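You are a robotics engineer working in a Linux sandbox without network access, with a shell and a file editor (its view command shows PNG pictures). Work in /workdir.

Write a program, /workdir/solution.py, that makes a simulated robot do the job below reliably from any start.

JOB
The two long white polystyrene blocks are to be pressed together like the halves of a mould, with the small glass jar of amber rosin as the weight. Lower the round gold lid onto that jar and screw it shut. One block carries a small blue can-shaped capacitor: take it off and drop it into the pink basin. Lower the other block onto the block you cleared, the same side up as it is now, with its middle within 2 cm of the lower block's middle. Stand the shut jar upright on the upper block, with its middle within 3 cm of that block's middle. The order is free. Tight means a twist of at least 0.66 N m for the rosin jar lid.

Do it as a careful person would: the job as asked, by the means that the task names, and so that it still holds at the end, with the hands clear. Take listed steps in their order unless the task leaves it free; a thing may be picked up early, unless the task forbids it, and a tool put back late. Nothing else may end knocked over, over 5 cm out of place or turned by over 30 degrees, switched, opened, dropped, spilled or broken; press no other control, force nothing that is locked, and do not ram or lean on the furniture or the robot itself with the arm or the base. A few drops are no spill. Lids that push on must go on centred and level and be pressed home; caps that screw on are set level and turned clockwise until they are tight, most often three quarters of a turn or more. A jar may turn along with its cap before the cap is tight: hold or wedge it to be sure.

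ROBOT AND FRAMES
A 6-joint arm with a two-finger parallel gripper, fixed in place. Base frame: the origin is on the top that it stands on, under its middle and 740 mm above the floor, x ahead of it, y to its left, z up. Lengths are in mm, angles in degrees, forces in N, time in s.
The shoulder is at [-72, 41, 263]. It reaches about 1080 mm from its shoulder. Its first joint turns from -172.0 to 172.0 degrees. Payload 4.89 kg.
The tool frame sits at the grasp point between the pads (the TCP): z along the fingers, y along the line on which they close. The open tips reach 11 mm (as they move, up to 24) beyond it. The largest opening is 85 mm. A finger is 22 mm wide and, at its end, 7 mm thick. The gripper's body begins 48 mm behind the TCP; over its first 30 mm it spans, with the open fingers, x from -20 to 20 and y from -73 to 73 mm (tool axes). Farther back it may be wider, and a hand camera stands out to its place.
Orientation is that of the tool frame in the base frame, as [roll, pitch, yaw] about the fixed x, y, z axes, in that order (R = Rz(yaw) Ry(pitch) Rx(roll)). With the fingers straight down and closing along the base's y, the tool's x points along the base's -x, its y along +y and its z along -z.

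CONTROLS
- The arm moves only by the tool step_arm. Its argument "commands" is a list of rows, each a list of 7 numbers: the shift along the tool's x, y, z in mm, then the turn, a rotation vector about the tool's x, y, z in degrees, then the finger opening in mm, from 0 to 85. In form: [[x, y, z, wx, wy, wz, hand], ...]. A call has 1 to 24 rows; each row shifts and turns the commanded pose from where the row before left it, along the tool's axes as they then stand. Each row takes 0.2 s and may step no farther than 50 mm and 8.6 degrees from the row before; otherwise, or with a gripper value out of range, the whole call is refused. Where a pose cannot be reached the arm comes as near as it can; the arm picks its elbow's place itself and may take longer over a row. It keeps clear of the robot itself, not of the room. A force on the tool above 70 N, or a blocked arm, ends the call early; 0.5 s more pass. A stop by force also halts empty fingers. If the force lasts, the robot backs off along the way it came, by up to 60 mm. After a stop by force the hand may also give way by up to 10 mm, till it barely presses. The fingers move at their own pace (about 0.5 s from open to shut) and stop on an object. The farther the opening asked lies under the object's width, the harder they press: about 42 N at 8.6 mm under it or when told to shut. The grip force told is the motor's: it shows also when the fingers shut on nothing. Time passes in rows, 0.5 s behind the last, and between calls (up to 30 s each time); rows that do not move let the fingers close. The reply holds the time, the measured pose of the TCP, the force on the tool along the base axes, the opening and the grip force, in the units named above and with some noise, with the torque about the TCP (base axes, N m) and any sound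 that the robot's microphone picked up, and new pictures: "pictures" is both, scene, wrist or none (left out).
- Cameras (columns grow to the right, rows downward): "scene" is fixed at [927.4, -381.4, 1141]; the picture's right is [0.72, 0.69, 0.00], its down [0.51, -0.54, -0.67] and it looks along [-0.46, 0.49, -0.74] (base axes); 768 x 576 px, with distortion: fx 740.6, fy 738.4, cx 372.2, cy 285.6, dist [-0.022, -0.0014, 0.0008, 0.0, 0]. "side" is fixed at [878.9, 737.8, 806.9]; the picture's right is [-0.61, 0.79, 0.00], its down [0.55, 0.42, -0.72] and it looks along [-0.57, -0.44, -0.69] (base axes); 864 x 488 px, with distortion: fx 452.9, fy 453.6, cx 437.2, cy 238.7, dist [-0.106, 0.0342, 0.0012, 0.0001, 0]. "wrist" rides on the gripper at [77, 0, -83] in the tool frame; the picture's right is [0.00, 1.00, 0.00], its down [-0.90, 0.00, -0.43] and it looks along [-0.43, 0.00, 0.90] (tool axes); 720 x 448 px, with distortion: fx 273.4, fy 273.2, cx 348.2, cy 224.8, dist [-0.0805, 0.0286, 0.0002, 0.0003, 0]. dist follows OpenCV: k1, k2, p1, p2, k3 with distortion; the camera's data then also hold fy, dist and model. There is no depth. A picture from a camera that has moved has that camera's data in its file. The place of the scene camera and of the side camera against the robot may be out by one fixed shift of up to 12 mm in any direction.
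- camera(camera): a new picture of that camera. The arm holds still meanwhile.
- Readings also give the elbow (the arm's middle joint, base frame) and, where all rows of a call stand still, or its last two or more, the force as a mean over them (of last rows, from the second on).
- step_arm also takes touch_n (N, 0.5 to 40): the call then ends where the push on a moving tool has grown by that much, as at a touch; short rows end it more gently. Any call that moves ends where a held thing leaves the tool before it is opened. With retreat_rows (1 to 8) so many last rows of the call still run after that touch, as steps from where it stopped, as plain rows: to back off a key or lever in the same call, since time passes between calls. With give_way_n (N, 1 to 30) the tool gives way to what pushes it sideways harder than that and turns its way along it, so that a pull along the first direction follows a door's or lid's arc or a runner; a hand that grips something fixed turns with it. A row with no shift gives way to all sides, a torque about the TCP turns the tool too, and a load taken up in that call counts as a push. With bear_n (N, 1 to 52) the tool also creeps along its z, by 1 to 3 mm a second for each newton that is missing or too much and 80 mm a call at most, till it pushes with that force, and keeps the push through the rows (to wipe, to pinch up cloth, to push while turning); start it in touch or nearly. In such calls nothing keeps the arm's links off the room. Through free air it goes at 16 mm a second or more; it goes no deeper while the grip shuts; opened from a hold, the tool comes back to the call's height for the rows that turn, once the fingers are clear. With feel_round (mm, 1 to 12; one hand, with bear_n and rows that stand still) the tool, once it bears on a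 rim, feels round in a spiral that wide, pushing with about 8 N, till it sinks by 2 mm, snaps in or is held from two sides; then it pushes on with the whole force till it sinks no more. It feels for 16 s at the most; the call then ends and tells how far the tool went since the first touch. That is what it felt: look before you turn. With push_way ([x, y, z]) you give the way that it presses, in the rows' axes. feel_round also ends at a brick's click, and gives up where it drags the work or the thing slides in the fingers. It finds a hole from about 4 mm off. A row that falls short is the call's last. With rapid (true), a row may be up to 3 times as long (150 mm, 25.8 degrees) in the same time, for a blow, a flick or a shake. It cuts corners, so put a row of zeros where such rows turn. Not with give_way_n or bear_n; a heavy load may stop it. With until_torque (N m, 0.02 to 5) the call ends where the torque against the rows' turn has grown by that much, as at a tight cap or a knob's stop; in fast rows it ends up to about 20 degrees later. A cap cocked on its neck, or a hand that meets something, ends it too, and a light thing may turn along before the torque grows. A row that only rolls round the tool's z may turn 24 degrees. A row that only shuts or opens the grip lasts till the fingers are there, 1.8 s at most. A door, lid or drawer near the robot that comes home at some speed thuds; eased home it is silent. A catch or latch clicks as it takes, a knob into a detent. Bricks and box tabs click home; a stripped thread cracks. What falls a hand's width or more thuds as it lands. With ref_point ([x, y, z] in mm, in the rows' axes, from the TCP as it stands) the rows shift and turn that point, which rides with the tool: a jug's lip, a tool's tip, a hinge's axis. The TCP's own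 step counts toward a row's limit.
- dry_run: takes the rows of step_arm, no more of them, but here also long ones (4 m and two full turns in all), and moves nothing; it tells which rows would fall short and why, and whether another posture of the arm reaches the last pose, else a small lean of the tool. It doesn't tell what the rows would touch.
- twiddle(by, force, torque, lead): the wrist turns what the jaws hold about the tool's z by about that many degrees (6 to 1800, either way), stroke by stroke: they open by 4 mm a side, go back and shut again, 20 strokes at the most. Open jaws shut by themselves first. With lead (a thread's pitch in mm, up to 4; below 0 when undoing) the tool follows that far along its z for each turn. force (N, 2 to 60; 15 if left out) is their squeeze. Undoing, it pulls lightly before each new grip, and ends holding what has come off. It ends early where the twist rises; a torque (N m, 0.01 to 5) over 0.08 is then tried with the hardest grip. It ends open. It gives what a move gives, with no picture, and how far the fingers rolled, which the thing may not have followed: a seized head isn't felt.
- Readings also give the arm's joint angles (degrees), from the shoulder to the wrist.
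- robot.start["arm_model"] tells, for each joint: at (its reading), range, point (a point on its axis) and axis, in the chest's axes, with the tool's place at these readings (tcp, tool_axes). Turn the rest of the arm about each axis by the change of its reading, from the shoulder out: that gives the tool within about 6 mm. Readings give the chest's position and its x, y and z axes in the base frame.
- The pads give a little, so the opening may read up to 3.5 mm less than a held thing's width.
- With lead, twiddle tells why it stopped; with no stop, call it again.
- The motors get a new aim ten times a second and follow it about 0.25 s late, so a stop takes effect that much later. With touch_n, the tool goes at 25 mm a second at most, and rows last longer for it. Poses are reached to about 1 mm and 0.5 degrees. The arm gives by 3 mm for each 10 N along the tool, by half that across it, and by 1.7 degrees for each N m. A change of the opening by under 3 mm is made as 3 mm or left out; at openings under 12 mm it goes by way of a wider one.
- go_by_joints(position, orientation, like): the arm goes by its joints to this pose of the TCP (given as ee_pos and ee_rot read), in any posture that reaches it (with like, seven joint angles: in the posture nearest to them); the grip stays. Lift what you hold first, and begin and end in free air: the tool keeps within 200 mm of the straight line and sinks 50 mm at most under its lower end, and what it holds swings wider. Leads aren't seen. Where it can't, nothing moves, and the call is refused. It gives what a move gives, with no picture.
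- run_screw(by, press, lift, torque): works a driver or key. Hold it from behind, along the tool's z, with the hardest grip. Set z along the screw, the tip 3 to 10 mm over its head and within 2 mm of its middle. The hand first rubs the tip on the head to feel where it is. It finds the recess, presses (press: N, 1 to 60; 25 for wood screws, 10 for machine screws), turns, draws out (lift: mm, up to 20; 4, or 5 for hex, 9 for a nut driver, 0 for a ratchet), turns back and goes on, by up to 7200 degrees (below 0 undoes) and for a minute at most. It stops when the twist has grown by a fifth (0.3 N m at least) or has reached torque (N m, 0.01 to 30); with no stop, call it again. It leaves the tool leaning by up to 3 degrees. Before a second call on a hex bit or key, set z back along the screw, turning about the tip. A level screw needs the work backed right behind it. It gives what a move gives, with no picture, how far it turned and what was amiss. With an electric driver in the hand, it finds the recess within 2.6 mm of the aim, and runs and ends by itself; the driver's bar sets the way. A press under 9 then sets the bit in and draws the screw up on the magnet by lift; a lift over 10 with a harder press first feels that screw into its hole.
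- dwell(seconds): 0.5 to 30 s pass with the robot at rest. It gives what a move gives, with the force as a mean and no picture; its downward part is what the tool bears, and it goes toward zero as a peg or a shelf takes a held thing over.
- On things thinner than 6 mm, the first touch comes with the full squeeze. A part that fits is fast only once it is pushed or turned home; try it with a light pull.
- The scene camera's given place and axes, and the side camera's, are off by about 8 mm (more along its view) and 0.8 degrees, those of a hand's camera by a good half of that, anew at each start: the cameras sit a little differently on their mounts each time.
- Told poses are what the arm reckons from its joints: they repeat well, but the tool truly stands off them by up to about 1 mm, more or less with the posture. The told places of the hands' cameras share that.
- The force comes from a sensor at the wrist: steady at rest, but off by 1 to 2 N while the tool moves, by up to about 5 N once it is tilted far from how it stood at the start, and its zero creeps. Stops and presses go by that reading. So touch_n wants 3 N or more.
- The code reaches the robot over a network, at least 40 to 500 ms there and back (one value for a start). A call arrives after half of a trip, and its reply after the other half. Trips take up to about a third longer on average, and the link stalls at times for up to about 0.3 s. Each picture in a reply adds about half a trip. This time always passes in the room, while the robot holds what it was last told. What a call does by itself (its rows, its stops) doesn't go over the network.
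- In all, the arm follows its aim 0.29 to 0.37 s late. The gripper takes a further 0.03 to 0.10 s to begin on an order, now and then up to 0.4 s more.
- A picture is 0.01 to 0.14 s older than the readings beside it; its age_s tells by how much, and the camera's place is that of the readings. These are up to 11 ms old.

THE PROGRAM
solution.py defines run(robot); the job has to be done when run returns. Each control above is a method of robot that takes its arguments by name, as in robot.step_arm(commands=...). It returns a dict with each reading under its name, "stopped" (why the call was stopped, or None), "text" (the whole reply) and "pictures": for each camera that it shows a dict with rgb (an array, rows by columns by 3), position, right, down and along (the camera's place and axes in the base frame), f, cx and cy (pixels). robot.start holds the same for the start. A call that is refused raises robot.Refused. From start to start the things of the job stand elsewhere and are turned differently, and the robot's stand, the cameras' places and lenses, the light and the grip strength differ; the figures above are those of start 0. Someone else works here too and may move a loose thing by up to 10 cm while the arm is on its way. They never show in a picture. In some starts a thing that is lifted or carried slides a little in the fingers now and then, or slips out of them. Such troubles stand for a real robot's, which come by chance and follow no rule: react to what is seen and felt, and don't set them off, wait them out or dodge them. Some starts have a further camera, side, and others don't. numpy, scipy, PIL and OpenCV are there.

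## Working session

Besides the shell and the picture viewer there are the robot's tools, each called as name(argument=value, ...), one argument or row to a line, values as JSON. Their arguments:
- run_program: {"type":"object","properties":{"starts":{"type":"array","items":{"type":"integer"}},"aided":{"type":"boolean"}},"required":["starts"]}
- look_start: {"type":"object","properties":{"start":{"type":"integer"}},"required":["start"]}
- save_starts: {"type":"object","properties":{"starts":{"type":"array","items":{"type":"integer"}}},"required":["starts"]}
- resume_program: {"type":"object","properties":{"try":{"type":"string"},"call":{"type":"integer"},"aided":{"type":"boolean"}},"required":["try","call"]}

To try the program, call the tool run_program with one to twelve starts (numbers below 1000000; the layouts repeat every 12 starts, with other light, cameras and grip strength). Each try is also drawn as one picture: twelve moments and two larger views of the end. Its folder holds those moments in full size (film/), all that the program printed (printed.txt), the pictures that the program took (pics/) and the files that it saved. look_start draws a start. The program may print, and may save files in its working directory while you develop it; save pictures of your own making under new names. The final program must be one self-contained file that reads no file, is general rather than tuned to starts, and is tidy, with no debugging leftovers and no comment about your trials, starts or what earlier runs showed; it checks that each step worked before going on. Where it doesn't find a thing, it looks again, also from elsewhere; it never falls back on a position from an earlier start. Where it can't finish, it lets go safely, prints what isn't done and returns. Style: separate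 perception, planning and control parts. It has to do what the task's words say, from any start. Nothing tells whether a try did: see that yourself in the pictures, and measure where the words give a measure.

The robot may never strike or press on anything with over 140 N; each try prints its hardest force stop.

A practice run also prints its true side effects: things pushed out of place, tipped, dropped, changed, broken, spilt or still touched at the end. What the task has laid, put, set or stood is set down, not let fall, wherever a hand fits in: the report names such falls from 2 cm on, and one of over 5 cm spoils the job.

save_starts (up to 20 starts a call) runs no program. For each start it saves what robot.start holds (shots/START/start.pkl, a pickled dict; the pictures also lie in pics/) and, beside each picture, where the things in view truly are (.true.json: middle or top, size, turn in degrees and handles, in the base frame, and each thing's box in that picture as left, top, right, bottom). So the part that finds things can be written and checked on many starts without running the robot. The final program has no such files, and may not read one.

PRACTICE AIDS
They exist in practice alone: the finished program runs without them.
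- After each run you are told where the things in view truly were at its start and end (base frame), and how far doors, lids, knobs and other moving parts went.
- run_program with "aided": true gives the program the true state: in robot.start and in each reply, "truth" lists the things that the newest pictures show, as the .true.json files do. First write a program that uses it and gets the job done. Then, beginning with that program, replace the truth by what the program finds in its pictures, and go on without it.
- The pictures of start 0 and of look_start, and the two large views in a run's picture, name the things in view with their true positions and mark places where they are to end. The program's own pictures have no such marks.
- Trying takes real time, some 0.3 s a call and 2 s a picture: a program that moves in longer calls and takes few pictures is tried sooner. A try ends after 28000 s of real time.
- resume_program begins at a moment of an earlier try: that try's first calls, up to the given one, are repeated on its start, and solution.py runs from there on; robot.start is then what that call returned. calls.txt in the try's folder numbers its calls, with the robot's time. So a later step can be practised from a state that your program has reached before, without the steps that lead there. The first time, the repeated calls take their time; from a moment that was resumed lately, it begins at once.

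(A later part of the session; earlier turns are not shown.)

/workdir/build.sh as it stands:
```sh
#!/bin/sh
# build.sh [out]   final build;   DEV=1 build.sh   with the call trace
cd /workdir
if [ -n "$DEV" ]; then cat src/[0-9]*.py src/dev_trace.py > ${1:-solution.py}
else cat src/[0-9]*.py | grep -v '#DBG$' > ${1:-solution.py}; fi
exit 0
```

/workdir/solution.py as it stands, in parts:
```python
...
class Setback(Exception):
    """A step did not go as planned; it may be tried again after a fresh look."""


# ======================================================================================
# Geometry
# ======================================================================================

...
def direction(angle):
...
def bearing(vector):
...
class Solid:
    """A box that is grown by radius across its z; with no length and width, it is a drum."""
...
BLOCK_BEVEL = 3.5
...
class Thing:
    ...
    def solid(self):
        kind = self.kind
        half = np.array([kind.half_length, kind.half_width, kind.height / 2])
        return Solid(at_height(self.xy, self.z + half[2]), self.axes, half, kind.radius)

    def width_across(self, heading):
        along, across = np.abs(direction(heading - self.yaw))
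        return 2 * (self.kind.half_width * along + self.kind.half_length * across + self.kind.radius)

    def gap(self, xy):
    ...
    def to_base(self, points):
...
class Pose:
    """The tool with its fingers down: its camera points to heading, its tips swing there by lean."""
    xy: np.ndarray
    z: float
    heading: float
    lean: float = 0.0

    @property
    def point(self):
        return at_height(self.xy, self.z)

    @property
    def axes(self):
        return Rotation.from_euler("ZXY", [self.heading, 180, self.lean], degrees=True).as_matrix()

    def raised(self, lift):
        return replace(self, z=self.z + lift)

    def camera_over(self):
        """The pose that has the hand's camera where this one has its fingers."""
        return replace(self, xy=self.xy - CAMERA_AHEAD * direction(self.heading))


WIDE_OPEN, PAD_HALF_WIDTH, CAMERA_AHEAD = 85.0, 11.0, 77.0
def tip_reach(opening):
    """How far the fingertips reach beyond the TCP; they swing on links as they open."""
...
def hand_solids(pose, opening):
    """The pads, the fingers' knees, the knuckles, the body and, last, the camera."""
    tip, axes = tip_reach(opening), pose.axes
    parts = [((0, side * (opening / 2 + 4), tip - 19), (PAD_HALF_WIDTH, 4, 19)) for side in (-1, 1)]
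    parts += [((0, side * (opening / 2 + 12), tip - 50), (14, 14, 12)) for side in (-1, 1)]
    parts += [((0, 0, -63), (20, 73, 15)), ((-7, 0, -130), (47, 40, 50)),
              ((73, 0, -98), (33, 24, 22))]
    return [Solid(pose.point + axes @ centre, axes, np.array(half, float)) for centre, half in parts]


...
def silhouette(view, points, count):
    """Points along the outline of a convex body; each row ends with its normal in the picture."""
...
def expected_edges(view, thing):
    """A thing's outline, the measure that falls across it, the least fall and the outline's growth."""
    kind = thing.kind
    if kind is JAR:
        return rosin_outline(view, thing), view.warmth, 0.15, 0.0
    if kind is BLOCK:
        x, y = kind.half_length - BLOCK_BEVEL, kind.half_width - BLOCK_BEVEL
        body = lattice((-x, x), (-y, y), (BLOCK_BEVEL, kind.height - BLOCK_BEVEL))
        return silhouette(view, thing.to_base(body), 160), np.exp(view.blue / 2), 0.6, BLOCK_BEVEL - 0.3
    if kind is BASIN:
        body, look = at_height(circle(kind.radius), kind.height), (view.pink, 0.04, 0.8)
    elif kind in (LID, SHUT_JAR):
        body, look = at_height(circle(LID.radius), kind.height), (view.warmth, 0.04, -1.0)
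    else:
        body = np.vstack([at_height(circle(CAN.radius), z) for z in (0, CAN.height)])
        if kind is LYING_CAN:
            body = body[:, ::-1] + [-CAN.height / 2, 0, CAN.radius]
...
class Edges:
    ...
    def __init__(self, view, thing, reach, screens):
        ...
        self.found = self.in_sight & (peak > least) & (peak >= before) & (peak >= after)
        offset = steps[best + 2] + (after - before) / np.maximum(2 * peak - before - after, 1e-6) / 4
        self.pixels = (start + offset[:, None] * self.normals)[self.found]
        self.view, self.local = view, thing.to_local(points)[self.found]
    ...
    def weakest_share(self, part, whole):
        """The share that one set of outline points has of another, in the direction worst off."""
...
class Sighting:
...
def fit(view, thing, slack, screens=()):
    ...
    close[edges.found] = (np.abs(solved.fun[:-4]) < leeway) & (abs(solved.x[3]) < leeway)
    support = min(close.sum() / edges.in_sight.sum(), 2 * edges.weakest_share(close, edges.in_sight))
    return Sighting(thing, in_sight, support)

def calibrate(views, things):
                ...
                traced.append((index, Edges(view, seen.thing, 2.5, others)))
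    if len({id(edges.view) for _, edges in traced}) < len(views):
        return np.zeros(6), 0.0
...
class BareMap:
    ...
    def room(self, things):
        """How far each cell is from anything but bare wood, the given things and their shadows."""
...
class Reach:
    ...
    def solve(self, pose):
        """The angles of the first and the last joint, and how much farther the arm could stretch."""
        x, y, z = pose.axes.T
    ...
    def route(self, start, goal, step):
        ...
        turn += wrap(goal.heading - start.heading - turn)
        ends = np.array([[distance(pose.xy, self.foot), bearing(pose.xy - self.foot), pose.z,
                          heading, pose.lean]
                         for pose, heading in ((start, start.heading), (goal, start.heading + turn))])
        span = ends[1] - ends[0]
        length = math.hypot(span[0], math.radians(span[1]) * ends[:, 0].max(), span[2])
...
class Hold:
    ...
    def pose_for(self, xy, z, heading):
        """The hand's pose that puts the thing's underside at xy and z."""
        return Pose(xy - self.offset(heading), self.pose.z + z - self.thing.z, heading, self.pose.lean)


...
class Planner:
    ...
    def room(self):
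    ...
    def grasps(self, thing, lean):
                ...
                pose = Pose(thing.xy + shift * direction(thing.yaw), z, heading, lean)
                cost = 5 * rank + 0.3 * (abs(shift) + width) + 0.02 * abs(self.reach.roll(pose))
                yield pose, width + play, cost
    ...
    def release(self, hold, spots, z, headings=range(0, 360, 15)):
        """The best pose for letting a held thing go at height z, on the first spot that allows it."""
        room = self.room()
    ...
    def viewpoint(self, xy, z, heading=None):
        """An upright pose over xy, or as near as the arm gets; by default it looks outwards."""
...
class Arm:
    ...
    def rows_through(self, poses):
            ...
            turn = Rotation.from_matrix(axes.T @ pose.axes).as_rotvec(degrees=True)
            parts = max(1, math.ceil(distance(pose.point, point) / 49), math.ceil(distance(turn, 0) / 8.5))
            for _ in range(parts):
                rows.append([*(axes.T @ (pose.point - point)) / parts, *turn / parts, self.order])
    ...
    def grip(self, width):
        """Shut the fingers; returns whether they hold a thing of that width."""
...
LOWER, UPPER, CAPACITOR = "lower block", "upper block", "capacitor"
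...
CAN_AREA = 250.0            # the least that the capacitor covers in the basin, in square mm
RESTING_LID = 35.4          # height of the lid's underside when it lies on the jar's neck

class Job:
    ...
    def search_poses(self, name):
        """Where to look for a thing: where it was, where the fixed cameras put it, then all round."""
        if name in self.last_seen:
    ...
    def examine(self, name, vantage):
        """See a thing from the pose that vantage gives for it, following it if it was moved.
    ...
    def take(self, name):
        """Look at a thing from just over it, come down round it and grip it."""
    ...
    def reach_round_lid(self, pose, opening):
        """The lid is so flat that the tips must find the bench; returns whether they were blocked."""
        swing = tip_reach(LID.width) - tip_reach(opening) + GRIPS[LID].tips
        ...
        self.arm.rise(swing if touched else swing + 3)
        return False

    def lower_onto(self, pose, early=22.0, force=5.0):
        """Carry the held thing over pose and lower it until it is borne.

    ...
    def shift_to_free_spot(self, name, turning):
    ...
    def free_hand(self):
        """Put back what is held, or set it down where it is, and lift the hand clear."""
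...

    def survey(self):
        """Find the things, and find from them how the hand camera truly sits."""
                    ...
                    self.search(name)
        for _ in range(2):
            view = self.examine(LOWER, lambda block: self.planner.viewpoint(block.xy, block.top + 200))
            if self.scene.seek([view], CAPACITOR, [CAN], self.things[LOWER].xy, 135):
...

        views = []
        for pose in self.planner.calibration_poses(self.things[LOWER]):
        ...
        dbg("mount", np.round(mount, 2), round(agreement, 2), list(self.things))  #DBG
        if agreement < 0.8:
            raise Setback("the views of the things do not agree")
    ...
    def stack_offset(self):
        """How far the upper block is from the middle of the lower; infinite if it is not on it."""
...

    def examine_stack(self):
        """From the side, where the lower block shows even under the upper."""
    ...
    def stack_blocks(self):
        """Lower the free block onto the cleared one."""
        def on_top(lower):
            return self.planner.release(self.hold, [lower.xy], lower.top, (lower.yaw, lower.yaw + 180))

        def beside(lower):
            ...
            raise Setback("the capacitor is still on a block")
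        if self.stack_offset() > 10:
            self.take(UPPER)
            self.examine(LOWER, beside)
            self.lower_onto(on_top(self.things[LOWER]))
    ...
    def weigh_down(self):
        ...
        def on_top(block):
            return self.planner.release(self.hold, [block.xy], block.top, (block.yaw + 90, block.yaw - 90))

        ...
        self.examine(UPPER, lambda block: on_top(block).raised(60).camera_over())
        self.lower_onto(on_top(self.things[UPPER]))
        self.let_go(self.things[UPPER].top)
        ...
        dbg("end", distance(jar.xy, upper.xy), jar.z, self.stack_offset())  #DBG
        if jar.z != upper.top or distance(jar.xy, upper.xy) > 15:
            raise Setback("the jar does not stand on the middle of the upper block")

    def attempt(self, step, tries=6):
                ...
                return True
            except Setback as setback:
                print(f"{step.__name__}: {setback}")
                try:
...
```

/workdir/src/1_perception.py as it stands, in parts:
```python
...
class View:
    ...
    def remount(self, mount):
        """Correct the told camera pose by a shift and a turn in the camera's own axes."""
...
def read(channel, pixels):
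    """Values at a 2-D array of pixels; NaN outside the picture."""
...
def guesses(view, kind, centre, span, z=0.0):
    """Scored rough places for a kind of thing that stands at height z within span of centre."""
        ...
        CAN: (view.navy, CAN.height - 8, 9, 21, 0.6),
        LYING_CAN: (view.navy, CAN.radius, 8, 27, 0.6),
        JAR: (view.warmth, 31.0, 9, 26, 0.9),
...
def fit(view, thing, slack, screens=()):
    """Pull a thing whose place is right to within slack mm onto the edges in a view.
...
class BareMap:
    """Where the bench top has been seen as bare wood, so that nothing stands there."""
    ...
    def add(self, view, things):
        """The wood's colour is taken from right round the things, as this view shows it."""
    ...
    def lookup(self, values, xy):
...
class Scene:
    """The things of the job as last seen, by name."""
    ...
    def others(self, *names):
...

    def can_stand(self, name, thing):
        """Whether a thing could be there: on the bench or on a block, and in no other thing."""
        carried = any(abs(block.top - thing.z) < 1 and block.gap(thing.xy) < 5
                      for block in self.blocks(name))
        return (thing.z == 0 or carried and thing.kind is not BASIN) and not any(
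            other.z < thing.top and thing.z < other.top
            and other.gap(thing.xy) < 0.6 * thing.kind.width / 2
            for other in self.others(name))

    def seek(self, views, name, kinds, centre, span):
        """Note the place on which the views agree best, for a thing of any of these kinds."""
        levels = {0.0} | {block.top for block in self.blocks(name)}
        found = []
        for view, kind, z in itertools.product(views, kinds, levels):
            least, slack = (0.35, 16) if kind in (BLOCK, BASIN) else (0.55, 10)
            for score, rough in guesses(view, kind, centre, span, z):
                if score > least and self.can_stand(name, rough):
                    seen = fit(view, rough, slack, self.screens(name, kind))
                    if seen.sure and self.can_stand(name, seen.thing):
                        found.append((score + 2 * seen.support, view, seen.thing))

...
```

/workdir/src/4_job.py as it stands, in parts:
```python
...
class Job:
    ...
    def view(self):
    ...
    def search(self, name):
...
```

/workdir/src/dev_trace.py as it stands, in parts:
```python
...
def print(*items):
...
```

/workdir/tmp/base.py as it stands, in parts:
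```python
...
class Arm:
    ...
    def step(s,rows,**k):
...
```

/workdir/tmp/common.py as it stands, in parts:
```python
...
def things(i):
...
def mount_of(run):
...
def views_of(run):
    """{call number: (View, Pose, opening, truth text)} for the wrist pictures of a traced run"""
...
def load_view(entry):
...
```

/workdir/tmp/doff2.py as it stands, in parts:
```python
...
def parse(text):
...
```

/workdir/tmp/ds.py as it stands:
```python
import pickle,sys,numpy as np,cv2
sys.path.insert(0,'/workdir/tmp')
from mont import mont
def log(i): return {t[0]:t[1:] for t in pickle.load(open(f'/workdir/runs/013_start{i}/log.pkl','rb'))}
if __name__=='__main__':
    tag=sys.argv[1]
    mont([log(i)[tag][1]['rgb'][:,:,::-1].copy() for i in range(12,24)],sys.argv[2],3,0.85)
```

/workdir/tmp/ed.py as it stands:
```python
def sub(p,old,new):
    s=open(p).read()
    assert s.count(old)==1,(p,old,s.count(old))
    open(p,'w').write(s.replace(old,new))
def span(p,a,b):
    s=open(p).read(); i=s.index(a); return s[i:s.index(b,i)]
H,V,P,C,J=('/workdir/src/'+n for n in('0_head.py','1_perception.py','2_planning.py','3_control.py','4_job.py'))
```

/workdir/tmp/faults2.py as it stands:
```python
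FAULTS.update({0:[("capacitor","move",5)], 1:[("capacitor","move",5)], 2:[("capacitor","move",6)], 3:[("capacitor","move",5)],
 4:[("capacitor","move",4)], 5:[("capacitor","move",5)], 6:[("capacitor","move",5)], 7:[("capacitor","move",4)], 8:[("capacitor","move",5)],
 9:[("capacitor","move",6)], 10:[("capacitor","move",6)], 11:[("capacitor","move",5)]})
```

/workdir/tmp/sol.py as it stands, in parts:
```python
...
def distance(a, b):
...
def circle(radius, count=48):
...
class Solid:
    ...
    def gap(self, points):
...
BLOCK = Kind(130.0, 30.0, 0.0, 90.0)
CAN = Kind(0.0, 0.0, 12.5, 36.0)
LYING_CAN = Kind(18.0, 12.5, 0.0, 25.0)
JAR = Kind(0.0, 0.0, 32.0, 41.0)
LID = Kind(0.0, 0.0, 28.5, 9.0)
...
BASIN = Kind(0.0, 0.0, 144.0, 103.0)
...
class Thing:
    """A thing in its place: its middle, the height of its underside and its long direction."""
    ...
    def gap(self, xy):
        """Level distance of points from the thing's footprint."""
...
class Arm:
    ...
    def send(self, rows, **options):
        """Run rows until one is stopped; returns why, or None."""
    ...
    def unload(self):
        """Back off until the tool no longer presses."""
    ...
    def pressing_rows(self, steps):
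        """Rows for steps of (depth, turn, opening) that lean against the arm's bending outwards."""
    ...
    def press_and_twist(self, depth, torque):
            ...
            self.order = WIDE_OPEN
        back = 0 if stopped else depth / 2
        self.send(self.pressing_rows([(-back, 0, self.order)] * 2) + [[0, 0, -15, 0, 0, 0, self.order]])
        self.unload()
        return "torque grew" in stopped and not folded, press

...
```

```bash
cd /workdir/tmp; cat > e5.py <<'E'
from common import *
ims=[]
for run in sorted(glob.glob('/workdir/runs/04[234]_*')):
    run=run.split('/')[-1]
    V=views_of(run); L=open(f'/workdir/runs/{run}/trace.txt').read().split('\n')
    if not any("FAULT ['capac" in l for l in L): continue
    tag={int(l.split()[0]):l for l in L if ': wrist' in l}
    k0=[k for k in V if 'survey>view' in tag[k]]
    T=V[k0[0]][3]
    blocks=[Thing(BLOCK,np.array(eval(c)[:2]),0,float(y)+90) for c,y in re.findall(r'polystyre (\[.*?\]) y(\S+)',T)]
    jar=[Thing(JAR,np.array(eval(c)[:2])) for c in re.findall(r'rosin jar (\[.*?\])',T)]
    B=BareMap(blocks[-1].xy); m=mount_of(run)
    for k in k0:
        v=load_view(V[k]); v.remount(m); B.add(v,blocks+jar)
    out=[]
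    for k in [k for k in V if 'clear_block>take' in tag[k]][1:]:
        g=re.search(r'dead capa (\[.*?\]) y(\S+) t(\d+)',V[k][3])
        if not g: continue
        c=np.array(eval(g[1])); v=load_view(V[k])
        if distance(c[:2],v.origin[:2])>260 or len(out)>=4 or c[2]==16: continue
        kind=LYING_CAN if g[3]=='90' else CAN; z=90. if c[2]>90 else 0.
        scr=[b.solid for b in blocks if any(distance(b.xy,eval(q)[:2])<15 for q in re.findall(r'polystyre (\[.*?\])',V[k][3]))]
        best=(0,0,0,0)
        for sc,r in guesses(v,kind,c[:2],15,z):
            s=fit(v,r,10,scr); best=max(best,(round(s.support,2),round(s.in_sight,2),round(sc,2),round(float(distance(s.thing.xy,c[:2])))))
        out.append(f"{k}:{g[3]} bare{B.lookup(B.bare,c[:2]+circle(8,8)).mean():.1f} "+'/'.join(map(str,best)))
    print(run,*out,sep=' | ')
E
python e5.py
```

```text
042_start156 | 35:0 bare0.0 0.88/0.54/1.0/2 | 37:0 bare0.0 0.84/0.54/0.98/1
042_start157 | 37:90 bare1.0 0.89/1.0/1.0/2 | 39:90 bare1.0 0.86/1.0/1.0/3
042_start158 | 42:0 bare0.0 0.83/0.53/1.0/0 | 44:0 bare0.0 0.84/0.56/1.0/0
042_start159 | 41:0 bare1.0 0.91/1.0/0.97/1 | 43:0 bare1.0 0.66/1.0/1.0/2 | 45:0 bare1.0 0.36/1.0/1.0/6
042_start166 | 44:0 bare0.0 0.0/0.0/0.77/6
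043_start157 | 37:90 bare1.0 0.94/0.51/1.0/4
043_start166 | 44:180 bare0.0 0.64/1.0/1.0/0
043_start168 | 52:90 bare1.0 0.95/1.0/1.0/1 | 54:90 bare1.0 0.81/1.0/1.0/1
043_start170 | 38:0 bare1.0 0.77/1.0/0.94/4 | 40:0 bare1.0 0.84/1.0/0.55/2
043_start171 | 47:180 bare1.0 0.0/0.54/1.0/2 | 127:180 bare1.0 0.84/1.0/0.98/1
043_start172 | 35:0 bare0.0 0.86/0.53/1.0/1 | 37:0 bare0.0 0.88/0.54/1.0/1
043_start173 | 37:0 bare0.8 0.72/0.6/0.25/2
043_start174 | 40:0 bare1.0 0.69/1.0/0.98/1
043_start175 | 35:90 bare1.0 0.92/1.0/1.0/1 | 37:90 bare1.0 0.81/1.0/1.0/1 | 46:90 bare1.0 0.95/1.0/1.0/2 | 48:90 bare1.0 0.86/1.0/1.0/0
043_start176 | 37:180 bare0.6 0.0/0.04/1.0/4 | 118:180 bare0.6 0.83/1.0/0.97/1
043_start177 | 35:180 bare0.0 1.0/1.0/1.0/1
043_start179 | 37:180 bare1.0 1.0/1.0/1.0/2 | 39:180 bare1.0 0.92/1.0/1.0/1
044_start157 | 37:90 bare1.0 0.98/0.51/1.0/3 | 39:90 bare1.0 0.91/0.51/1.0/3 | 43:90 bare1.0 0.48/0.52/1.0/8 | 45:90 bare1.0 0.98/0.51/1.0/3
044_start166 | 44:90 bare0.0 0.95/0.68/1.0/1 | 46:90 bare0.0 0.91/0.67/1.0/2
044_start174 | 40:90 bare0.6 0.7/1.0/0.81/6 | 42:90 bare0.6 0.64/1.0/0.73/8 | 44:90 bare0.6 0/0/0/0 | 46:90 bare0.6 0/0/0/0
044_start177 | 35:180 bare0.4 1.0/1.0/1.0/1 | 37:180 bare0.4 0/0/0/0 | 55:180 bare0.4 0/0/0/0 | 57:180 bare0.4 0/0/0/0
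```

```bash
cd /workdir/tmp; cat > e.py <<'E'
from ed import *
sub(V,"LYING_CAN: (view.navy, CAN.radius, 8, 27, 0.6),","LYING_CAN: (-view.warmth, CAN.radius, 8, 27, 1.3),")
sub(V,span(V,"    def can_stand(","    def seek("),'''    def can_stand(self, name, thing):
        """Whether a thing could be there: on the bench or on a block, and in no other thing.

        Much clutter looks like a fallen capacitor, so that counts only where none was seen.
        """
        blocks = self.blocks(name)
        if thing.z:
            borne = thing.kind is not BASIN and any(
                abs(block.top - thing.z) < 1 and block.gap(thing.xy) < 5 for block in blocks)
        elif thing.kind in (CAN, LYING_CAN):
            borne = self.bare is not None and (
                self.bare.lookup(self.bare.bare, thing.xy + circle(8, 8)).mean() > 0.3
                or any(block.gap(thing.xy) < 20 for block in blocks))
        else:
            borne = True
        return borne and not any(other.z < thing.top and thing.z < other.top
                                 and other.gap(thing.xy) < 0.6 * thing.kind.width / 2
                                 for other in self.others(name))

''')
sub(C,span(C,"        back = 0 if stopped else depth / 2",'        return "torque grew" in stopped and not'),'''        retreat = [] if stopped else self.pressing_rows([(-depth / 2, 0, self.order)] * 2)
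        for _ in range(3):      # fingertips that leave the lid may end a call as a lost grip
            if not self.send(retreat + [[0, 0, -7, 0, 0, 0, self.order]] * 3):
                break
            retreat = []
        self.unload()
''')
E
python e.py; grep -n "self.things\[CAPACITOR\]" ../src/4_job.py; cat > e6.py <<'E'
from common import *
for run in sorted(glob.glob('/workdir/runs/04[234]_*')):
    run=run.split('/')[-1]
    V=views_of(run); L=open(f'/workdir/runs/{run}/trace.txt').read().split('\n')
    if not any("FAULT ['capac" in l for l in L): continue
    tag={int(l.split()[0]):l for l in L if ': wrist' in l}
    k0=[k for k in V if 'survey>view' in tag[k]]
    def blocks_of(T): return [Thing(BLOCK,np.array(eval(c)[:2]),eval(c)[2]-45 if eval(c)[2]>100 else 0,float(y)+90) for c,y in re.findall(r'polystyre (\[.*?\]) y(\S+)',T)]
    T=V[k0[0]][3]; blocks=blocks_of(T)
    jar=[Thing(JAR,np.array(eval(c)[:2])) for c in re.findall(r'rosin jar (\[.*?\])',T)]
    B=BareMap(blocks[-1].xy); m=mount_of(run)
    for k in k0:
        v=load_view(V[k]); v.remount(m); B.add(v,blocks+jar)
    basin=[Thing(BASIN,np.array(eval(x)[:2])) for k in V for x in re.findall(r'scrap bas (\[.*?\])',V[k][3])][0]
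    out=[]
    for k in [k for k in V if 'clear_block>take' in tag[k] and 'search>view' in tag[k]][:5]:
        g=re.search(r'dead capa (\[.*?\]) y(\S+) t(\d+)',V[k][3])
        if not g: continue
        c=np.array(eval(g[1])); v=load_view(V[k])
        S=Scene(); S.bare=B; S.things={i:b for i,b in enumerate(blocks_of(V[k][3]))}; S.things['basin']=basin
        B.add(v,S.blocks())
        S.seek([v],'c',[CAN,LYING_CAN],np.array(V[k][1]['ee_pos'][:2]),400); t=S.things.get('c')
        out.append(f"{k}:t{g[3]} d{distance(c[:2],v.origin[:2]):.0f} "+(f"{'up' if t.kind is CAN else 'ly'} {distance(t.xy,c[:2]):.0f}" if t else 'none'))
    print(run,*out,sep=' | ')
E
python e6.py
```

```text
209:                if self.things[CAPACITOR].z and self.things[LOWER].gap(self.things[CAPACITOR].xy) < 5:
211:                del self.things[CAPACITOR]
403:        if CAPACITOR in self.things and self.things[CAPACITOR].z > 0:
042_start156 | 35:t0 d77 up 2
042_start157 | 37:t90 d49 ly 2 | 55:t90 d72 none
042_start158 | 42:t0 d84 up 0
042_start159 | 39:t0 d263 ly 4 | 43:t0 d83 none
042_start166 | 44:t0 d79 none
043_start157 | 37:t90 d62 ly 2
043_start166 | 44:t180 d122 none
043_start168 | 52:t90 d41 ly 1
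043_start170 | 38:t0 d80 up 4
043_start171 | 47:t180 d56 up 1
043_start172 | 35:t0 d90 up 1
043_start173 | 37:t0 d112 none
043_start174 | 40:t0 d62 up 1
043_start175 | 35:t90 d47 ly 1
043_start176 | 37:t180 d29 up 1
043_start177 | 35:t180 d25 none
043_start179 | 37:t180 d39 up 2
044_start157 | 37:t90 d67 ly 4 | 45:t90 d70 ly 3 | 61:t90 d70 ly 3
044_start166 | 44:t90 d28 none
044_start174 | 40:t90 d79 none | 42:t90 d185 none | 119:t90 d138 none | 123:t90 d321 none | 154:t90 d331 none
044_start177 | 35:t180 d16 none | 57:t180 d232 none | 63:t180 d424 none | 67:t180 d388 none | 78:t180 d425 none
```

```bash
cd /workdir; DEV=1 ./build.sh; cat tmp/faults2.py >> solution.py; python -c "import solution"
```

```text
(no output)
```

run_program(
  starts=[157,174,177],
  aided=true,
)

```text
start 157: the program ran to its end; ended at 296 s after 170 calls; force stops 0; side effects: none; picture: runs/045_start157/film.png
truly, at the start (base frame, mm): rosin jar middle [197.0, 737.0, 21.0], turned 1.0 degrees; dead capacitor middle [0.0, 670.0, 108.0], turned -90.0 degrees; scrap basin middle [295.0, 410.0, 52.0], turned -90.0 degrees; polystyrene packing block middle [0.0, 410.0, 45.0], turned -90.0 degrees; polystyrene packing block middle [0.0, 670.0, 45.0], turned -90.0 degrees
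truly, at the end (base frame, mm): rosin jar middle [-2.0, 674.0, 200.0], turned 131.0 degrees; dead capacitor middle [287.0, 381.0, 17.0], turned -131.0 degrees; scrap basin middle [295.0, 410.0, 52.0], turned -90.0 degrees; polystyrene packing block middle [-1.0, 672.0, 135.0], turned -90.0 degrees; polystyrene packing block middle [0.0, 671.0, 45.0], turned -90.0 degrees; rosin jar lid middle [-2.0, 674.0, 219.0], turned 43.0 degrees; memory stick middle [165.0, 668.0, 35.0], turned -90.0 degrees; usb hub middle [165.0, 640.0, 9.0], turned -90.0 degrees
truly, parts that move: up arrow key slides from 0 (shut) to 1 (open) mm: -0 at the start, -0 to -0 on the way, -0 at the end; slash key slides from 0 (shut) to 1 (open) mm: -0 at the start, -0 to -0 on the way, -0 at the end; close bracket key slides from 0 (shut) to 1 (open) mm: -0 at the start, -0 to -0 on the way, -0 at the end; enter key slides from 0 (shut) to 1 (open) mm: -0 at the start, -0 to -0 on the way, -0 at the end; equals key slides from 0 (shut) to 1 (open) mm: -0 at the start, -0 to -0 on the way, -0 at the end; lamp switch slides from 0 (shut) to 12 (open) mm: 12 at the start, 12 to 12 on the way, 12 at the end; forward arrow key slides from 0 (shut) to 1 (open) mm: -0 at the start, -0 to -0 on the way, -0 at the end; quote key slides from 0 (shut) to 1 (open) mm: -0 at the start, -0 to -0 on the way, -0 at the end
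clear_block: a move was cut short (the held thing left the tool (INJECTED))
The job is done.

start 174: the program ran to its end; ended at 222 s after 130 calls; force stops 0; side effects: none; picture: runs/045_start174/film.png
truly, at the start (base frame, mm): rosin jar middle [459.0, 583.0, 21.0], turned -142.0 degrees; dead capacitor middle [403.0, 403.0, 108.0], turned -135.0 degrees; scrap basin middle [428.0, 11.0, 52.0], turned -135.0 degrees; polystyrene packing block middle [271.0, 255.0, 45.0], turned -135.0 degrees; polystyrene packing block middle [403.0, 403.0, 45.0], turned -135.0 degrees; memory stick middle [518.0, 285.0, 35.0], turned -135.0 degrees; black wire offcut middle [526.0, 24.0, 63.0]; usb hub middle [499.0, 265.0, 9.0], turned -135.0 degrees; hub cable middle [532.0, 85.0, 7.0]; screen cable middle [585.0, 74.0, 7.0]; touch screen middle [677.0, 195.0, 25.0], turned -139.0 degrees; touch screen cable middle [594.0, 59.0, 11.0]; old heat sink middle [413.0, 47.0, 13.0], turned -150.0 degrees; scrap circuit board middle [459.0, 11.0, 9.0], turned -110.0 degrees; sound jack plug middle [641.0, -60.0, 40.0], turned -147.0 degrees; touch screen usb plug middle [672.0, -29.0, 34.0], turned -147.0 degrees
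truly, at the end (base frame, mm): rosin jar middle [404.0, 406.0, 200.0], turned -129.0 degrees; dead capacitor middle [395.0, -4.0, 22.0], turned -131.0 degrees; scrap basin middle [428.0, 11.0, 52.0], turned -135.0 degrees; polystyrene packing block middle [403.0, 405.0, 135.0], turned -135.0 degrees; polystyrene packing block middle [403.0, 403.0, 45.0], turned -135.0 degrees; rosin jar lid middle [404.0, 406.0, 219.0], turned -105.0 degrees; memory stick middle [518.0, 285.0, 35.0], turned -135.0 degrees; usb hub middle [499.0, 265.0, 9.0], turned -135.0 degrees
truly, parts that move: up arrow key slides from 0 (shut) to 1 (open) mm: -0 at the start, -0 to -0 on the way, -0 at the end; slash key slides from 0 (shut) to 1 (open) mm: -0 at the start, -0 to -0 on the way, -0 at the end; close bracket key slides from 0 (shut) to 1 (open) mm: -0 at the start, -0 to -0 on the way, -0 at the end; equals key slides from 0 (shut) to 1 (open) mm: -0 at the start, -0 to -0 on the way, -0 at the end; forward arrow key slides from 0 (shut) to 1 (open) mm: -0 at the start, -0 to -0 on the way, -0 at the end; enter key slides from 0 (shut) to 1 (open) mm: -0 at the start, -0 to -0 on the way, -0 at the end; quote key slides from 0 (shut) to 1 (open) mm: -0 at the start, -0 to -0 on the way, -0 at the end; open bracket key slides from 0 (shut) to 1 (open) mm: -0 at the start, -0 to -0 on the way, -0 at the end
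clear_block: a move was cut short (the held thing left the tool (INJECTED))
The job is done.

start 177: the program ran to its end; ended at 760 s after 371 calls; force stops 0; side effects: none; picture: runs/045_start177/film.png
truly, at the start (base frame, mm): rosin jar middle [813.0, 58.0, 21.0], turned 81.0 degrees; dead capacitor middle [570.0, 0.0, 108.0], turned 180.0 degrees; scrap basin middle [310.0, -295.0, 52.0], turned 180.0 degrees; polystyrene packing block middle [424.0, 7.0, 45.0], turned -180.0 degrees; polystyrene packing block middle [570.0, 0.0, 45.0], turned -180.0 degrees; black wire offcut middle [389.0, -355.0, 63.0]; old heat sink middle [325.0, -259.0, 13.0], turned 165.0 degrees; hub cable middle [436.0, -316.0, 7.0]; scrap circuit board middle [332.0, -317.0, 9.0], turned -155.0 degrees; memory stick middle [568.0, -165.0, 35.0], turned 180.0 degrees; screen cable middle [466.0, -362.0, 7.0]; touch screen cable middle [462.0, -379.0, 11.0]; usb hub middle [540.0, -165.0, 9.0], turned 180.0 degrees; sound jack plug middle [410.0, -496.0, 40.0], turned 168.0 degrees; screen power plug middle [399.0, -496.0, 28.0], turned 168.0 degrees; keyboard receiver plug middle [431.0, -502.0, 36.0], turned 168.0 degrees
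truly, at the end (base frame, mm): rosin jar middle [570.0, -1.0, 200.0], turned 57.0 degrees; dead capacitor middle [393.0, -204.0, 13.0], turned -118.0 degrees; scrap basin middle [310.0, -295.0, 52.0], turned 180.0 degrees; polystyrene packing block middle [570.0, -1.0, 135.0], turned 180.0 degrees; polystyrene packing block middle [570.0, 0.0, 45.0], turned -180.0 degrees; rosin jar lid middle [570.0, -1.0, 219.0], turned -173.0 degrees; memory stick middle [568.0, -165.0, 35.0], turned 180.0 degrees; usb hub middle [540.0, -165.0, 9.0], turned 180.0 degrees
truly, parts that move: enter key slides from 0 (shut) to 1 (open) mm: -0 at the start, -0 to -0 on the way, -0 at the end; up arrow key slides from 0 (shut) to 1 (open) mm: -0 at the start, -0 to -0 on the way, -0 at the end; slash key slides from 0 (shut) to 1 (open) mm: -0 at the start, -0 to -0 on the way, -0 at the end; close bracket key slides from 0 (shut) to 1 (open) mm: -0 at the start, -0 to -0 on the way, -0 at the end; equals key slides from 0 (shut) to 1 (open) mm: -0 at the start, -0 to -0 on the way, -0 at the end; forward arrow key slides from 0 (shut) to 1 (open) mm: -0 at the start, -0 to -0 on the way, -0 at the end; lamp switch slides from 0 (shut) to 12 (open) mm: 12 at the start, 12 to 12 on the way, 12 at the end; pliers grip turns from 0 (shut) to 24 (open) degrees: -0 at the start, -0 to -0 on the way, -0 at the end
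clear_block: a move was cut short (the held thing left the tool (INJECTED))
clear_block: the capacitor is nowhere to be seen
clear_block: the capacitor is nowhere to be seen
clear_block: the capacitor is nowhere to be seen
clear_block: the capacitor is nowhere to be seen
clear_block: the capacitor is nowhere to be seen
clear_block: the capacitor is nowhere to be seen
clear_block: the capacitor is nowhere to be seen
clear_block: the capacitor is nowhere to be seen
clear_block: the capacitor is nowhere to be seen
clear_block: the capacitor is nowhere to be seen
clear_block: the capacitor is nowhere to be seen
Not done: dropping the capacitor into the basin.
```

```bash
cd /workdir; ./build.sh; cat > tmp/lint.py <<'E'
import ast,re,sys
src=open('/workdir/solution.py').read(); T=ast.parse(src)
words=re.findall(r'[A-Za-z_]\w*',src)
from collections import Counter
C=Counter(words)
for n in ast.walk(T):
    if isinstance(n,(ast.FunctionDef,ast.ClassDef)) and C[n.name]<2 and not n.name.startswith('__'): print('unused def',n.name)
    if isinstance(n,ast.Name) and isinstance(n.ctx,ast.Store) and C[n.id]<2: print('unused name',n.id)
    if isinstance(n,ast.Attribute) and isinstance(n.ctx,ast.Store) and C[n.attr]<2: print('unused attr',n.attr)
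    if isinstance(n,ast.FunctionDef):
        loads={x.id for x in ast.walk(n) if isinstance(x,ast.Name) and isinstance(x.ctx,ast.Load)}
        for a in n.args.args:
            if a.arg not in loads and a.arg!='self': print('unused arg',n.name,a.arg)
        for x in ast.walk(n):
            if isinstance(x,ast.Name) and isinstance(x.ctx,ast.Store) and x.id not in loads and x.id!='_': print('unused local',n.name,x.id)
L=src.split('\n'); print(len(L),'lines; >100:',sum(len(l)>100 for l in L),'max',max(map(len,L)))
for i,l in enumerate(L):
    if len(l)>100: print(i+1,len(l),l.strip()[:60])
E
python tmp/lint.py; grep -n "dbg\|print" solution.py
```

```text
1515 lines; >100: 20 max 107
144 101 return 2 * (self.kind.half_width * along + self.kind.half_le
166 101 """The tool with its fingers down: its camera points to head
203 101 return [Solid(pose.point + axes @ centre, axes, np.array(hal
368 103 """A thing's outline, the measure that falls across it, the 
375 104 return silhouette(view, thing.to_base(body), 160), np.exp(vi
406 101 offset = steps[best + 2] + (after - before) / np.maximum(2 *
456 101 support = min(close.sum() / edges.in_sight.sum(), 2 * edges.
649 101 """The angles of the first and the last joint, and how much 
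686 102 for pose, heading in ((start, start.heading), (goal, start.h
731 103 return Pose(xy - self.offset(heading), self.pose.z + z - sel
767 103 for heading, shift, (rank, play) in itertools.product(headin
770 102 z = thing.z + grip.tips + np.abs(direction(lean)) @ [tip_rea
793 102 """The best pose for letting a held thing go at height z, on
944 107 parts = max(1, math.ceil(distance(pose.point, point) / 49), 
1113 102 """Where to look for a thing: where it was, where the fixed 
1197 102 """The lid is so flat that the tips must find the bench; ret
1261 103 view = self.examine(LOWER, lambda block: self.planner.viewpo
1263 102 if self.things[CAPACITOR].z and self.things[LOWER].gap(self.
1443 103 return self.planner.release(self.hold, [lower.xy], lower.top
1466 107 return self.planner.release(self.hold, [block.xy], block.top
147:        """Level distance of points from the thing's footprint."""
1486:                print(f"{step.__name__}: {setback}")
1490:                    print(f"freeing the hand: {second}")
1514:    print("Not done: " + "; ".join(aims.values()) + "." if aims else "The job is done.")
```

```bash
cd /workdir; grep -h "#   end" runs/04[1-5]_*/trace.txt | awk '{printf "%.1f/%.1f ", $3, $5}'; echo; grep -h "#   mount" runs/0[34]*_*/trace.txt | sed 's/.*\] \([0-9.]*\) \[.*/\1/' | sort -n | head -5 | tr '\n' ' '; echo; grep -h PRINT runs/03[5-6]_*/trace.txt runs/04[1-5]_*/trace.txt | grep -v clear_block | sed 's/(.*//' | sort | uniq -c | sort -rn | head -30
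```

```text
1.0/1.4 1.7/1.5 0.7/1.4 0.4/1.9 1.4/1.4 0.7/1.2 1.5/1.9 1.4/0.2 0.7/0.9 1.0/1.4 1.7/0.4 0.9/1.4 0.9/1.7 0.8/0.5 1.2/1.5 0.6/1.1 1.3/3.1 1.4/1.4 0.6/1.7 0.0/1.2 0.6/0.8 0.7/1.8 1.2/0.6 1.0/0.6 0.4/1.5 1.0/1.8 0.9/1.5 1.1/1.2 1.3/1.3 0.6/1.6 2.3/1.7 0.6/0.7 1.7/1.0 0.7/1.6 1.2/2.5 1.3/2.1 2.0/2.3 1.1/1.9 0.8/0.6 
0.88 0.9 0.9 0.9 0.91 
     49 #   PRINT The job is done.
     18 #   PRINT weigh_down: the jar could not be seen clearly
     10 #   PRINT stack_blocks: the upper block is nowhere to be seen
      8 #   PRINT Not done: dropping the capacitor into the basin.
      5 #   PRINT weigh_down: a move was cut short 
      5 #   PRINT put_lid_on: the jar is not where it was
      4 #   PRINT put_lid_on: there is no room to set the lid down
      3 #   PRINT stack_blocks: a move was cut short 
      3 #   PRINT shut_jar: a move was cut short 
      3 #   PRINT put_lid_on: the jar is nowhere to be seen
      3 #   PRINT Not done: standing the jar on the blocks.
      2 #   PRINT tighten: the lid does not sit level on the jar
      2 #   PRINT shut_jar: the fingers did not get round the jar
      2 #   PRINT put_lid_on: the jar could not be seen clearly
      2 #   PRINT Not done: stacking the blocks; standing the jar on the blocks.
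      2 #   PRINT Not done: putting the lid on the jar; screwing the lid tight; stacking the blocks; standing the jar on the blocks.
      2 #   PRINT Not done: dropping the capacitor into the basin; stacking the blocks; standing the jar on the blocks.
      1 #   PRINT tighten: the jar turns along before the lid is tight
      1 #   PRINT stack_blocks: the upper block slipped out of the fingers
      1 #   PRINT shut_jar: the lid slipped out of the fingers
      1 #   PRINT shut_jar: the jar has been moved to where it cannot be shut
      1 #   PRINT put_lid_on: the fingers did not get round the jar
      1 #   PRINT put_lid_on: a move was cut short 
      1 #   PRINT Not done: putting the lid on the jar; proving the lid tight; standing the jar on the blocks.
```

```bash
cd /workdir/tmp; cat > e7.py <<'E'
from common import *
import collections
for run in sorted(glob.glob('/workdir/runs/04[13]_*')):
    run=run.split('/')[-1]
    V=views_of(run); L=open(f'/workdir/runs/{run}/trace.txt').read().split('\n')
    tag={int(l.split()[0]):l for l in L if ': wrist' in l}
    k0=[k for k in V if 'survey>view' in tag[k]][-6:]
    T=';'.join(V[k][3] for k in k0)
    th={}
    for c,y in re.findall(r'polystyre (\[.*?\]) y(\S+)',T): th[c]=Thing(BLOCK,np.array(eval(c)[:2]),0,float(y)+90)
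    for c in re.findall(r'rosin jar (\[.*?\])',T): th[c]=Thing(JAR if eval(c)[2]>10 else LID,np.array(eval(c)[:2]))
    th=list(th.values()); out=[]
    for k in k0:
        v=load_view(V[k]); s=''
        for t in th:
            f=fit(v,t,14,[o.solid for o in th if o is not t])
            if f.sure and f.in_sight>0.7: s+={BLOCK:'B',JAR:'j',LID:'l'}[t.kind]
        out.append(s.ljust(4))
    print(run[-3:],*out)
E
python e7.py | paste - - 
```

```text
127 BBjl Bjl  Bjl  Bl   Bjl  Bjl 	135 BBjl BBjl BBjl Bjl  BBjl Bjl 
137 BBjl Bjl  Bjl  Bjl  BBjl Bjl 	142 BBjl BBjl BBjl BBl  Bjl  Bjl 
143 BBjl BBjl Bjl  B    BBjl Bjl 	144 BBjl BBjl Bjl  BBjl BBjl Bjl 
145 BBl  BBl  Bjl  Bjl  BBjl Bjl 	146 BBjl Bjl  Bjl  Bjl  Bjl  Bl  
147 BBjl BBjl BBjl Bjl  BBjl Bjl 	148 BBjl BBjl BBjl jl   BBjl Bjl 
149 BBjl BBjl Bjl  BBjl BBjl Bjl 	150 BBjl BBjl Bjl  BBjl BBjl Bjl 
157 BBl  BBl  Bjl  BBjl BBjl Bjl 	166 BBjl BBjl BBjl BBl  Bjl  Bjl 
168 BBjl Bjl  Bjl  jl   BBjl jl  	170 BBjl Bjl  Bjl  Bjl  Bjl  Bl  
171 BBjl Bjl  BBjl Bjl  BBjl Bjl 	172 BBjl Bjl  BBjl BBjl BBjl Bjl 
173 BBjl BBl  Bjl  BBjl BBjl Bjl 	174 BBjl BBjl Bjl  Bjl  BBjl Bjl 
175 BBjl Bjl  Bjl  B    Bjl  Bjl 	176 BBjl BBjl BBjl Bl   BBjl Bjl 
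177 BBjl Bjl  Bjl  Bjl  BBjl Bjl 	179 BBjl Bjl  Bjl  Bl   BBjl jl  
```

```bash
cd /workdir/tmp; cat > e.py <<'E'
from ed import *
sub(V,"    if len({id(edges.view) for _, edges in traced}) < len(views):","    if len({id(edges.view) for _, edges in traced}) < len(views) - 1:")
sub(J,"if agreement < 0.8:","if agreement < 0.75:")
# line lengths
sub(H,"""        return 2 * (self.kind.half_width * along + self.kind.half_length * across + self.kind.radius)
""","""        kind = self.kind
        return 2 * (kind.half_width * along + kind.half_length * across + kind.radius)
""")
sub(H,'"""The tool with its fingers down: its camera points to heading, its tips swing there by lean."""','"""The tool, fingers down: its camera sits towards heading, its tips swing there by lean."""')
sub(H,"    return [Solid(pose.point + axes @ centre, axes, np.array(half, float)) for centre, half in parts]","    return [Solid(pose.point + axes @ centre, axes, np.array(half)) for centre, half in parts]")
sub(V,'''"""A thing's outline, the measure that falls across it, the least fall and the outline's growth."""''','''"""A thing's outline, the measure that falls across it, the least fall and a margin in mm."""''')
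sub(V,"""        return silhouette(view, thing.to_base(body), 160), np.exp(view.blue / 2), 0.6, BLOCK_BEVEL - 0.3
""","""        outline = silhouette(view, thing.to_base(body), 160)
        return outline, np.exp(view.blue / 2), 0.6, BLOCK_BEVEL - 0.3
""")
sub(V,"""        offset = steps[best + 2] + (after - before) / np.maximum(2 * peak - before - after, 1e-6) / 4
""","""        sharpness = np.maximum(2 * peak - before - after, 1e-6)
        offset = steps[best + 2] + (after - before) / sharpness / 4
""")
sub(V,"""    support = min(close.sum() / edges.in_sight.sum(), 2 * edges.weakest_share(close, edges.in_sight))
    return Sighting(thing, in_sight, support)""","""    overall, weakest = close.sum() / edges.in_sight.sum(), edges.weakest_share(close, edges.in_sight)
    return Sighting(thing, in_sight, min(overall, 2 * weakest))""")
sub(V,"    overall, weakest = close.sum() / edges.in_sight.sum(), edges.weakest_share(close, edges.in_sight)\n","    overall = close.sum() / edges.in_sight.sum()\n    weakest = edges.weakest_share(close, edges.in_sight)\n")
sub(P,'"""The angles of the first and the last joint, and how much farther the arm could stretch."""','"""The angles of the first and the last joint, and how much more the arm could stretch."""')
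sub(P,"""        ends = np.array([[distance(pose.xy, self.foot), bearing(pose.xy - self.foot), pose.z,
                          heading, pose.lean]
                         for pose, heading in ((start, start.heading), (goal, start.heading + turn))])
""","""        ends = np.array([[distance(pose.xy, self.foot), bearing(pose.xy - self.foot), pose.z,
                          start.heading + turned_by, pose.lean]
                         for pose, turned_by in ((start, 0), (goal, turn))])
""")
sub(P,"""        return Pose(xy - self.offset(heading), self.pose.z + z - self.thing.z, heading, self.pose.lean)
""","""        height = self.pose.z + z - self.thing.z
        return Pose(xy - self.offset(heading), height, heading, self.pose.lean)
""")
sub(P,span(P,"        for heading, shift, (rank, play) in","                cost = 5 * rank"),"""        for heading, shift, rank in itertools.product(headings, shifts, range(len(grip.plays))):
            width, play = thing.width_across(heading), grip.plays[rank]
            if width + play <= WIDE_OPEN:
                lowest = np.abs(direction(lean)) @ [tip_reach(width), PAD_HALF_WIDTH]
                xy = thing.xy + shift * direction(thing.yaw)
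                pose = Pose(xy, thing.z + grip.tips + lowest, heading, lean)
""")
sub(P,'"""The best pose for letting a held thing go at height z, on the first spot that allows it."""','"""The best pose for letting a held thing go at height z, on the first spot with room."""')
sub(C,"""            parts = max(1, math.ceil(distance(pose.point, point) / 49), math.ceil(distance(turn, 0) / 8.5))
""","""            parts = math.ceil(max(1, distance(pose.point, point) / 49, distance(turn, 0) / 8.5))
""")
sub(J,'"""Where to look for a thing: where it was, where the fixed cameras put it, then all round."""','"""Where to look for a thing: where it was, where the other cameras put it, all round."""')
sub(J,'"""The lid is so flat that the tips must find the bench; returns whether they were blocked."""','"""The lid is so flat that the tips must feel the bench; returns whether they fell short."""')
sub(J,span(J,"        for _ in range(2):\n            view = self.examine(LOWER","        views = []"),'''        if not self.carries_capacitor():
            self.things[LOWER], self.things[UPPER] = self.things[UPPER], self.things[LOWER]
            if not self.carries_capacitor():
                raise Setback("neither block shows the capacitor")

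''')
sub(J,'''    def survey(self):''','''    def carries_capacitor(self):
        """Whether the block that is taken for the lower one has the capacitor on it."""
        view = self.examine(LOWER, lambda block: self.planner.viewpoint(block.xy, block.top + 200))
        block = self.things[LOWER]
        if self.scene.seek([view], CAPACITOR, [CAN], block.xy, BLOCK.half_length + 5):
            can = self.things[CAPACITOR]
            if can.z == block.top and block.gap(can.xy) < 5:
                return True
            del self.things[CAPACITOR]
        return False

    def survey(self):''')
sub(J,"""            return self.planner.release(self.hold, [lower.xy], lower.top, (lower.yaw, lower.yaw + 180))
""","""            lengthwise = lower.yaw, lower.yaw + 180
            return self.planner.release(self.hold, [lower.xy], lower.top, lengthwise)
""")
sub(J,span(J,"            return self.planner.release(self.hold, [block.xy], block.top, (block.yaw + 90","        self.lower_onto(on_top(self.things[UPPER]))"),'''            crosswise = block.yaw + 90, block.yaw - 90
            return self.planner.release(self.hold, [block.xy], block.top, crosswise)

        if self.stack_offset() > STACK_SLACK:
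            if "jar" not in self.things or self.things["jar"].z > 0:
                self.shift_to_free_spot("jar", turning=False)
            self.stack_blocks()
        self.take("jar")
        self.examine(UPPER, lambda block: on_top(block).raised(60).camera_over())
        self.check_stack()
''')
sub(J,'''        if jar.z != upper.top or distance(jar.xy, upper.xy) > 15:
            raise Setback("the jar does not stand on the middle of the upper block")
''','''        if jar.z != upper.top or distance(jar.xy, upper.xy) > JAR_SLACK:
            raise Setback("the jar does not stand on the middle of the upper block")
        self.check_stack()
''')
sub(J,'''        if self.stack_offset() > 10:
            raise Setback("the upper block does not sit on the middle of the lower")
''','''        self.check_stack()
''')
sub(J,"        if self.stack_offset() > 10:\n            self.take(UPPER)","        if self.stack_offset() > STACK_SLACK:\n            self.take(UPPER)")
sub(J,'''    def examine_stack(self):''','''    def check_stack(self):
        if self.stack_offset() > STACK_SLACK:
            raise Setback("the upper block does not sit on the middle of the lower")

    def examine_stack(self):''')
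sub(J,"RESTING_LID = 35.4 ","STACK_SLACK, JAR_SLACK = 14.0, 20.0         # accepted off the middle; 20 and 30 are allowed\nRESTING_LID = 35.4 ")
sub(J,span(J,"            except Setback as setback:\n                print(f\"{step","        return False\n\n\ndef run"),'''            except FAILURES as failure:
                print(f"{step.__name__}: {failure}")
                try:
                    self.free_hand()
                except FAILURES as second:
                    print(f"freeing the hand: {second}")
''')
sub(H,'''    """A step did not go as planned; it may be tried again after a fresh look."""
''','''    """A step did not go as planned; it may be tried again after a fresh look."""


# A picture that makes no sense can also upset the numerics; that, too, calls for a fresh look.
FAILURES = (Setback, ArithmeticError, LookupError, ValueError, cv2.error)
''')
E
python e.py; cd ..; ./build.sh; python tmp/lint.py; python -c "import solution, numpy as np; print(issubclass(np.linalg.LinAlgError, ValueError))"; sed -n '/^LOWER, UPPER/,/^class Job/p' solution.py
```

```text
1543 lines; >100: 0 max 100
True
LOWER, UPPER, CAPACITOR = "lower block", "upper block", "capacitor"
OVERVIEW_HEIGHT = 340.0
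TIGHT_TORQUES = [0.72] * 4 + [0.69] * 5     # stroke by stroke; 0.66 is needed
FULL_PRESS = 67.5           # on the lid; the jar then bears over 0.7 N m before it turns along
TIP_OPENING = 47.0          # sets the fingertips just inside the lid's rim
CAN_AREA = 250.0            # the least that the capacitor covers in the basin, in square mm
STACK_SLACK, JAR_SLACK = 14.0, 20.0         # accepted off the middle; 20 and 30 are allowed
RESTING_LID = 35.4          # height of the lid's underside when it lies on the jar's neck


class Job:
```

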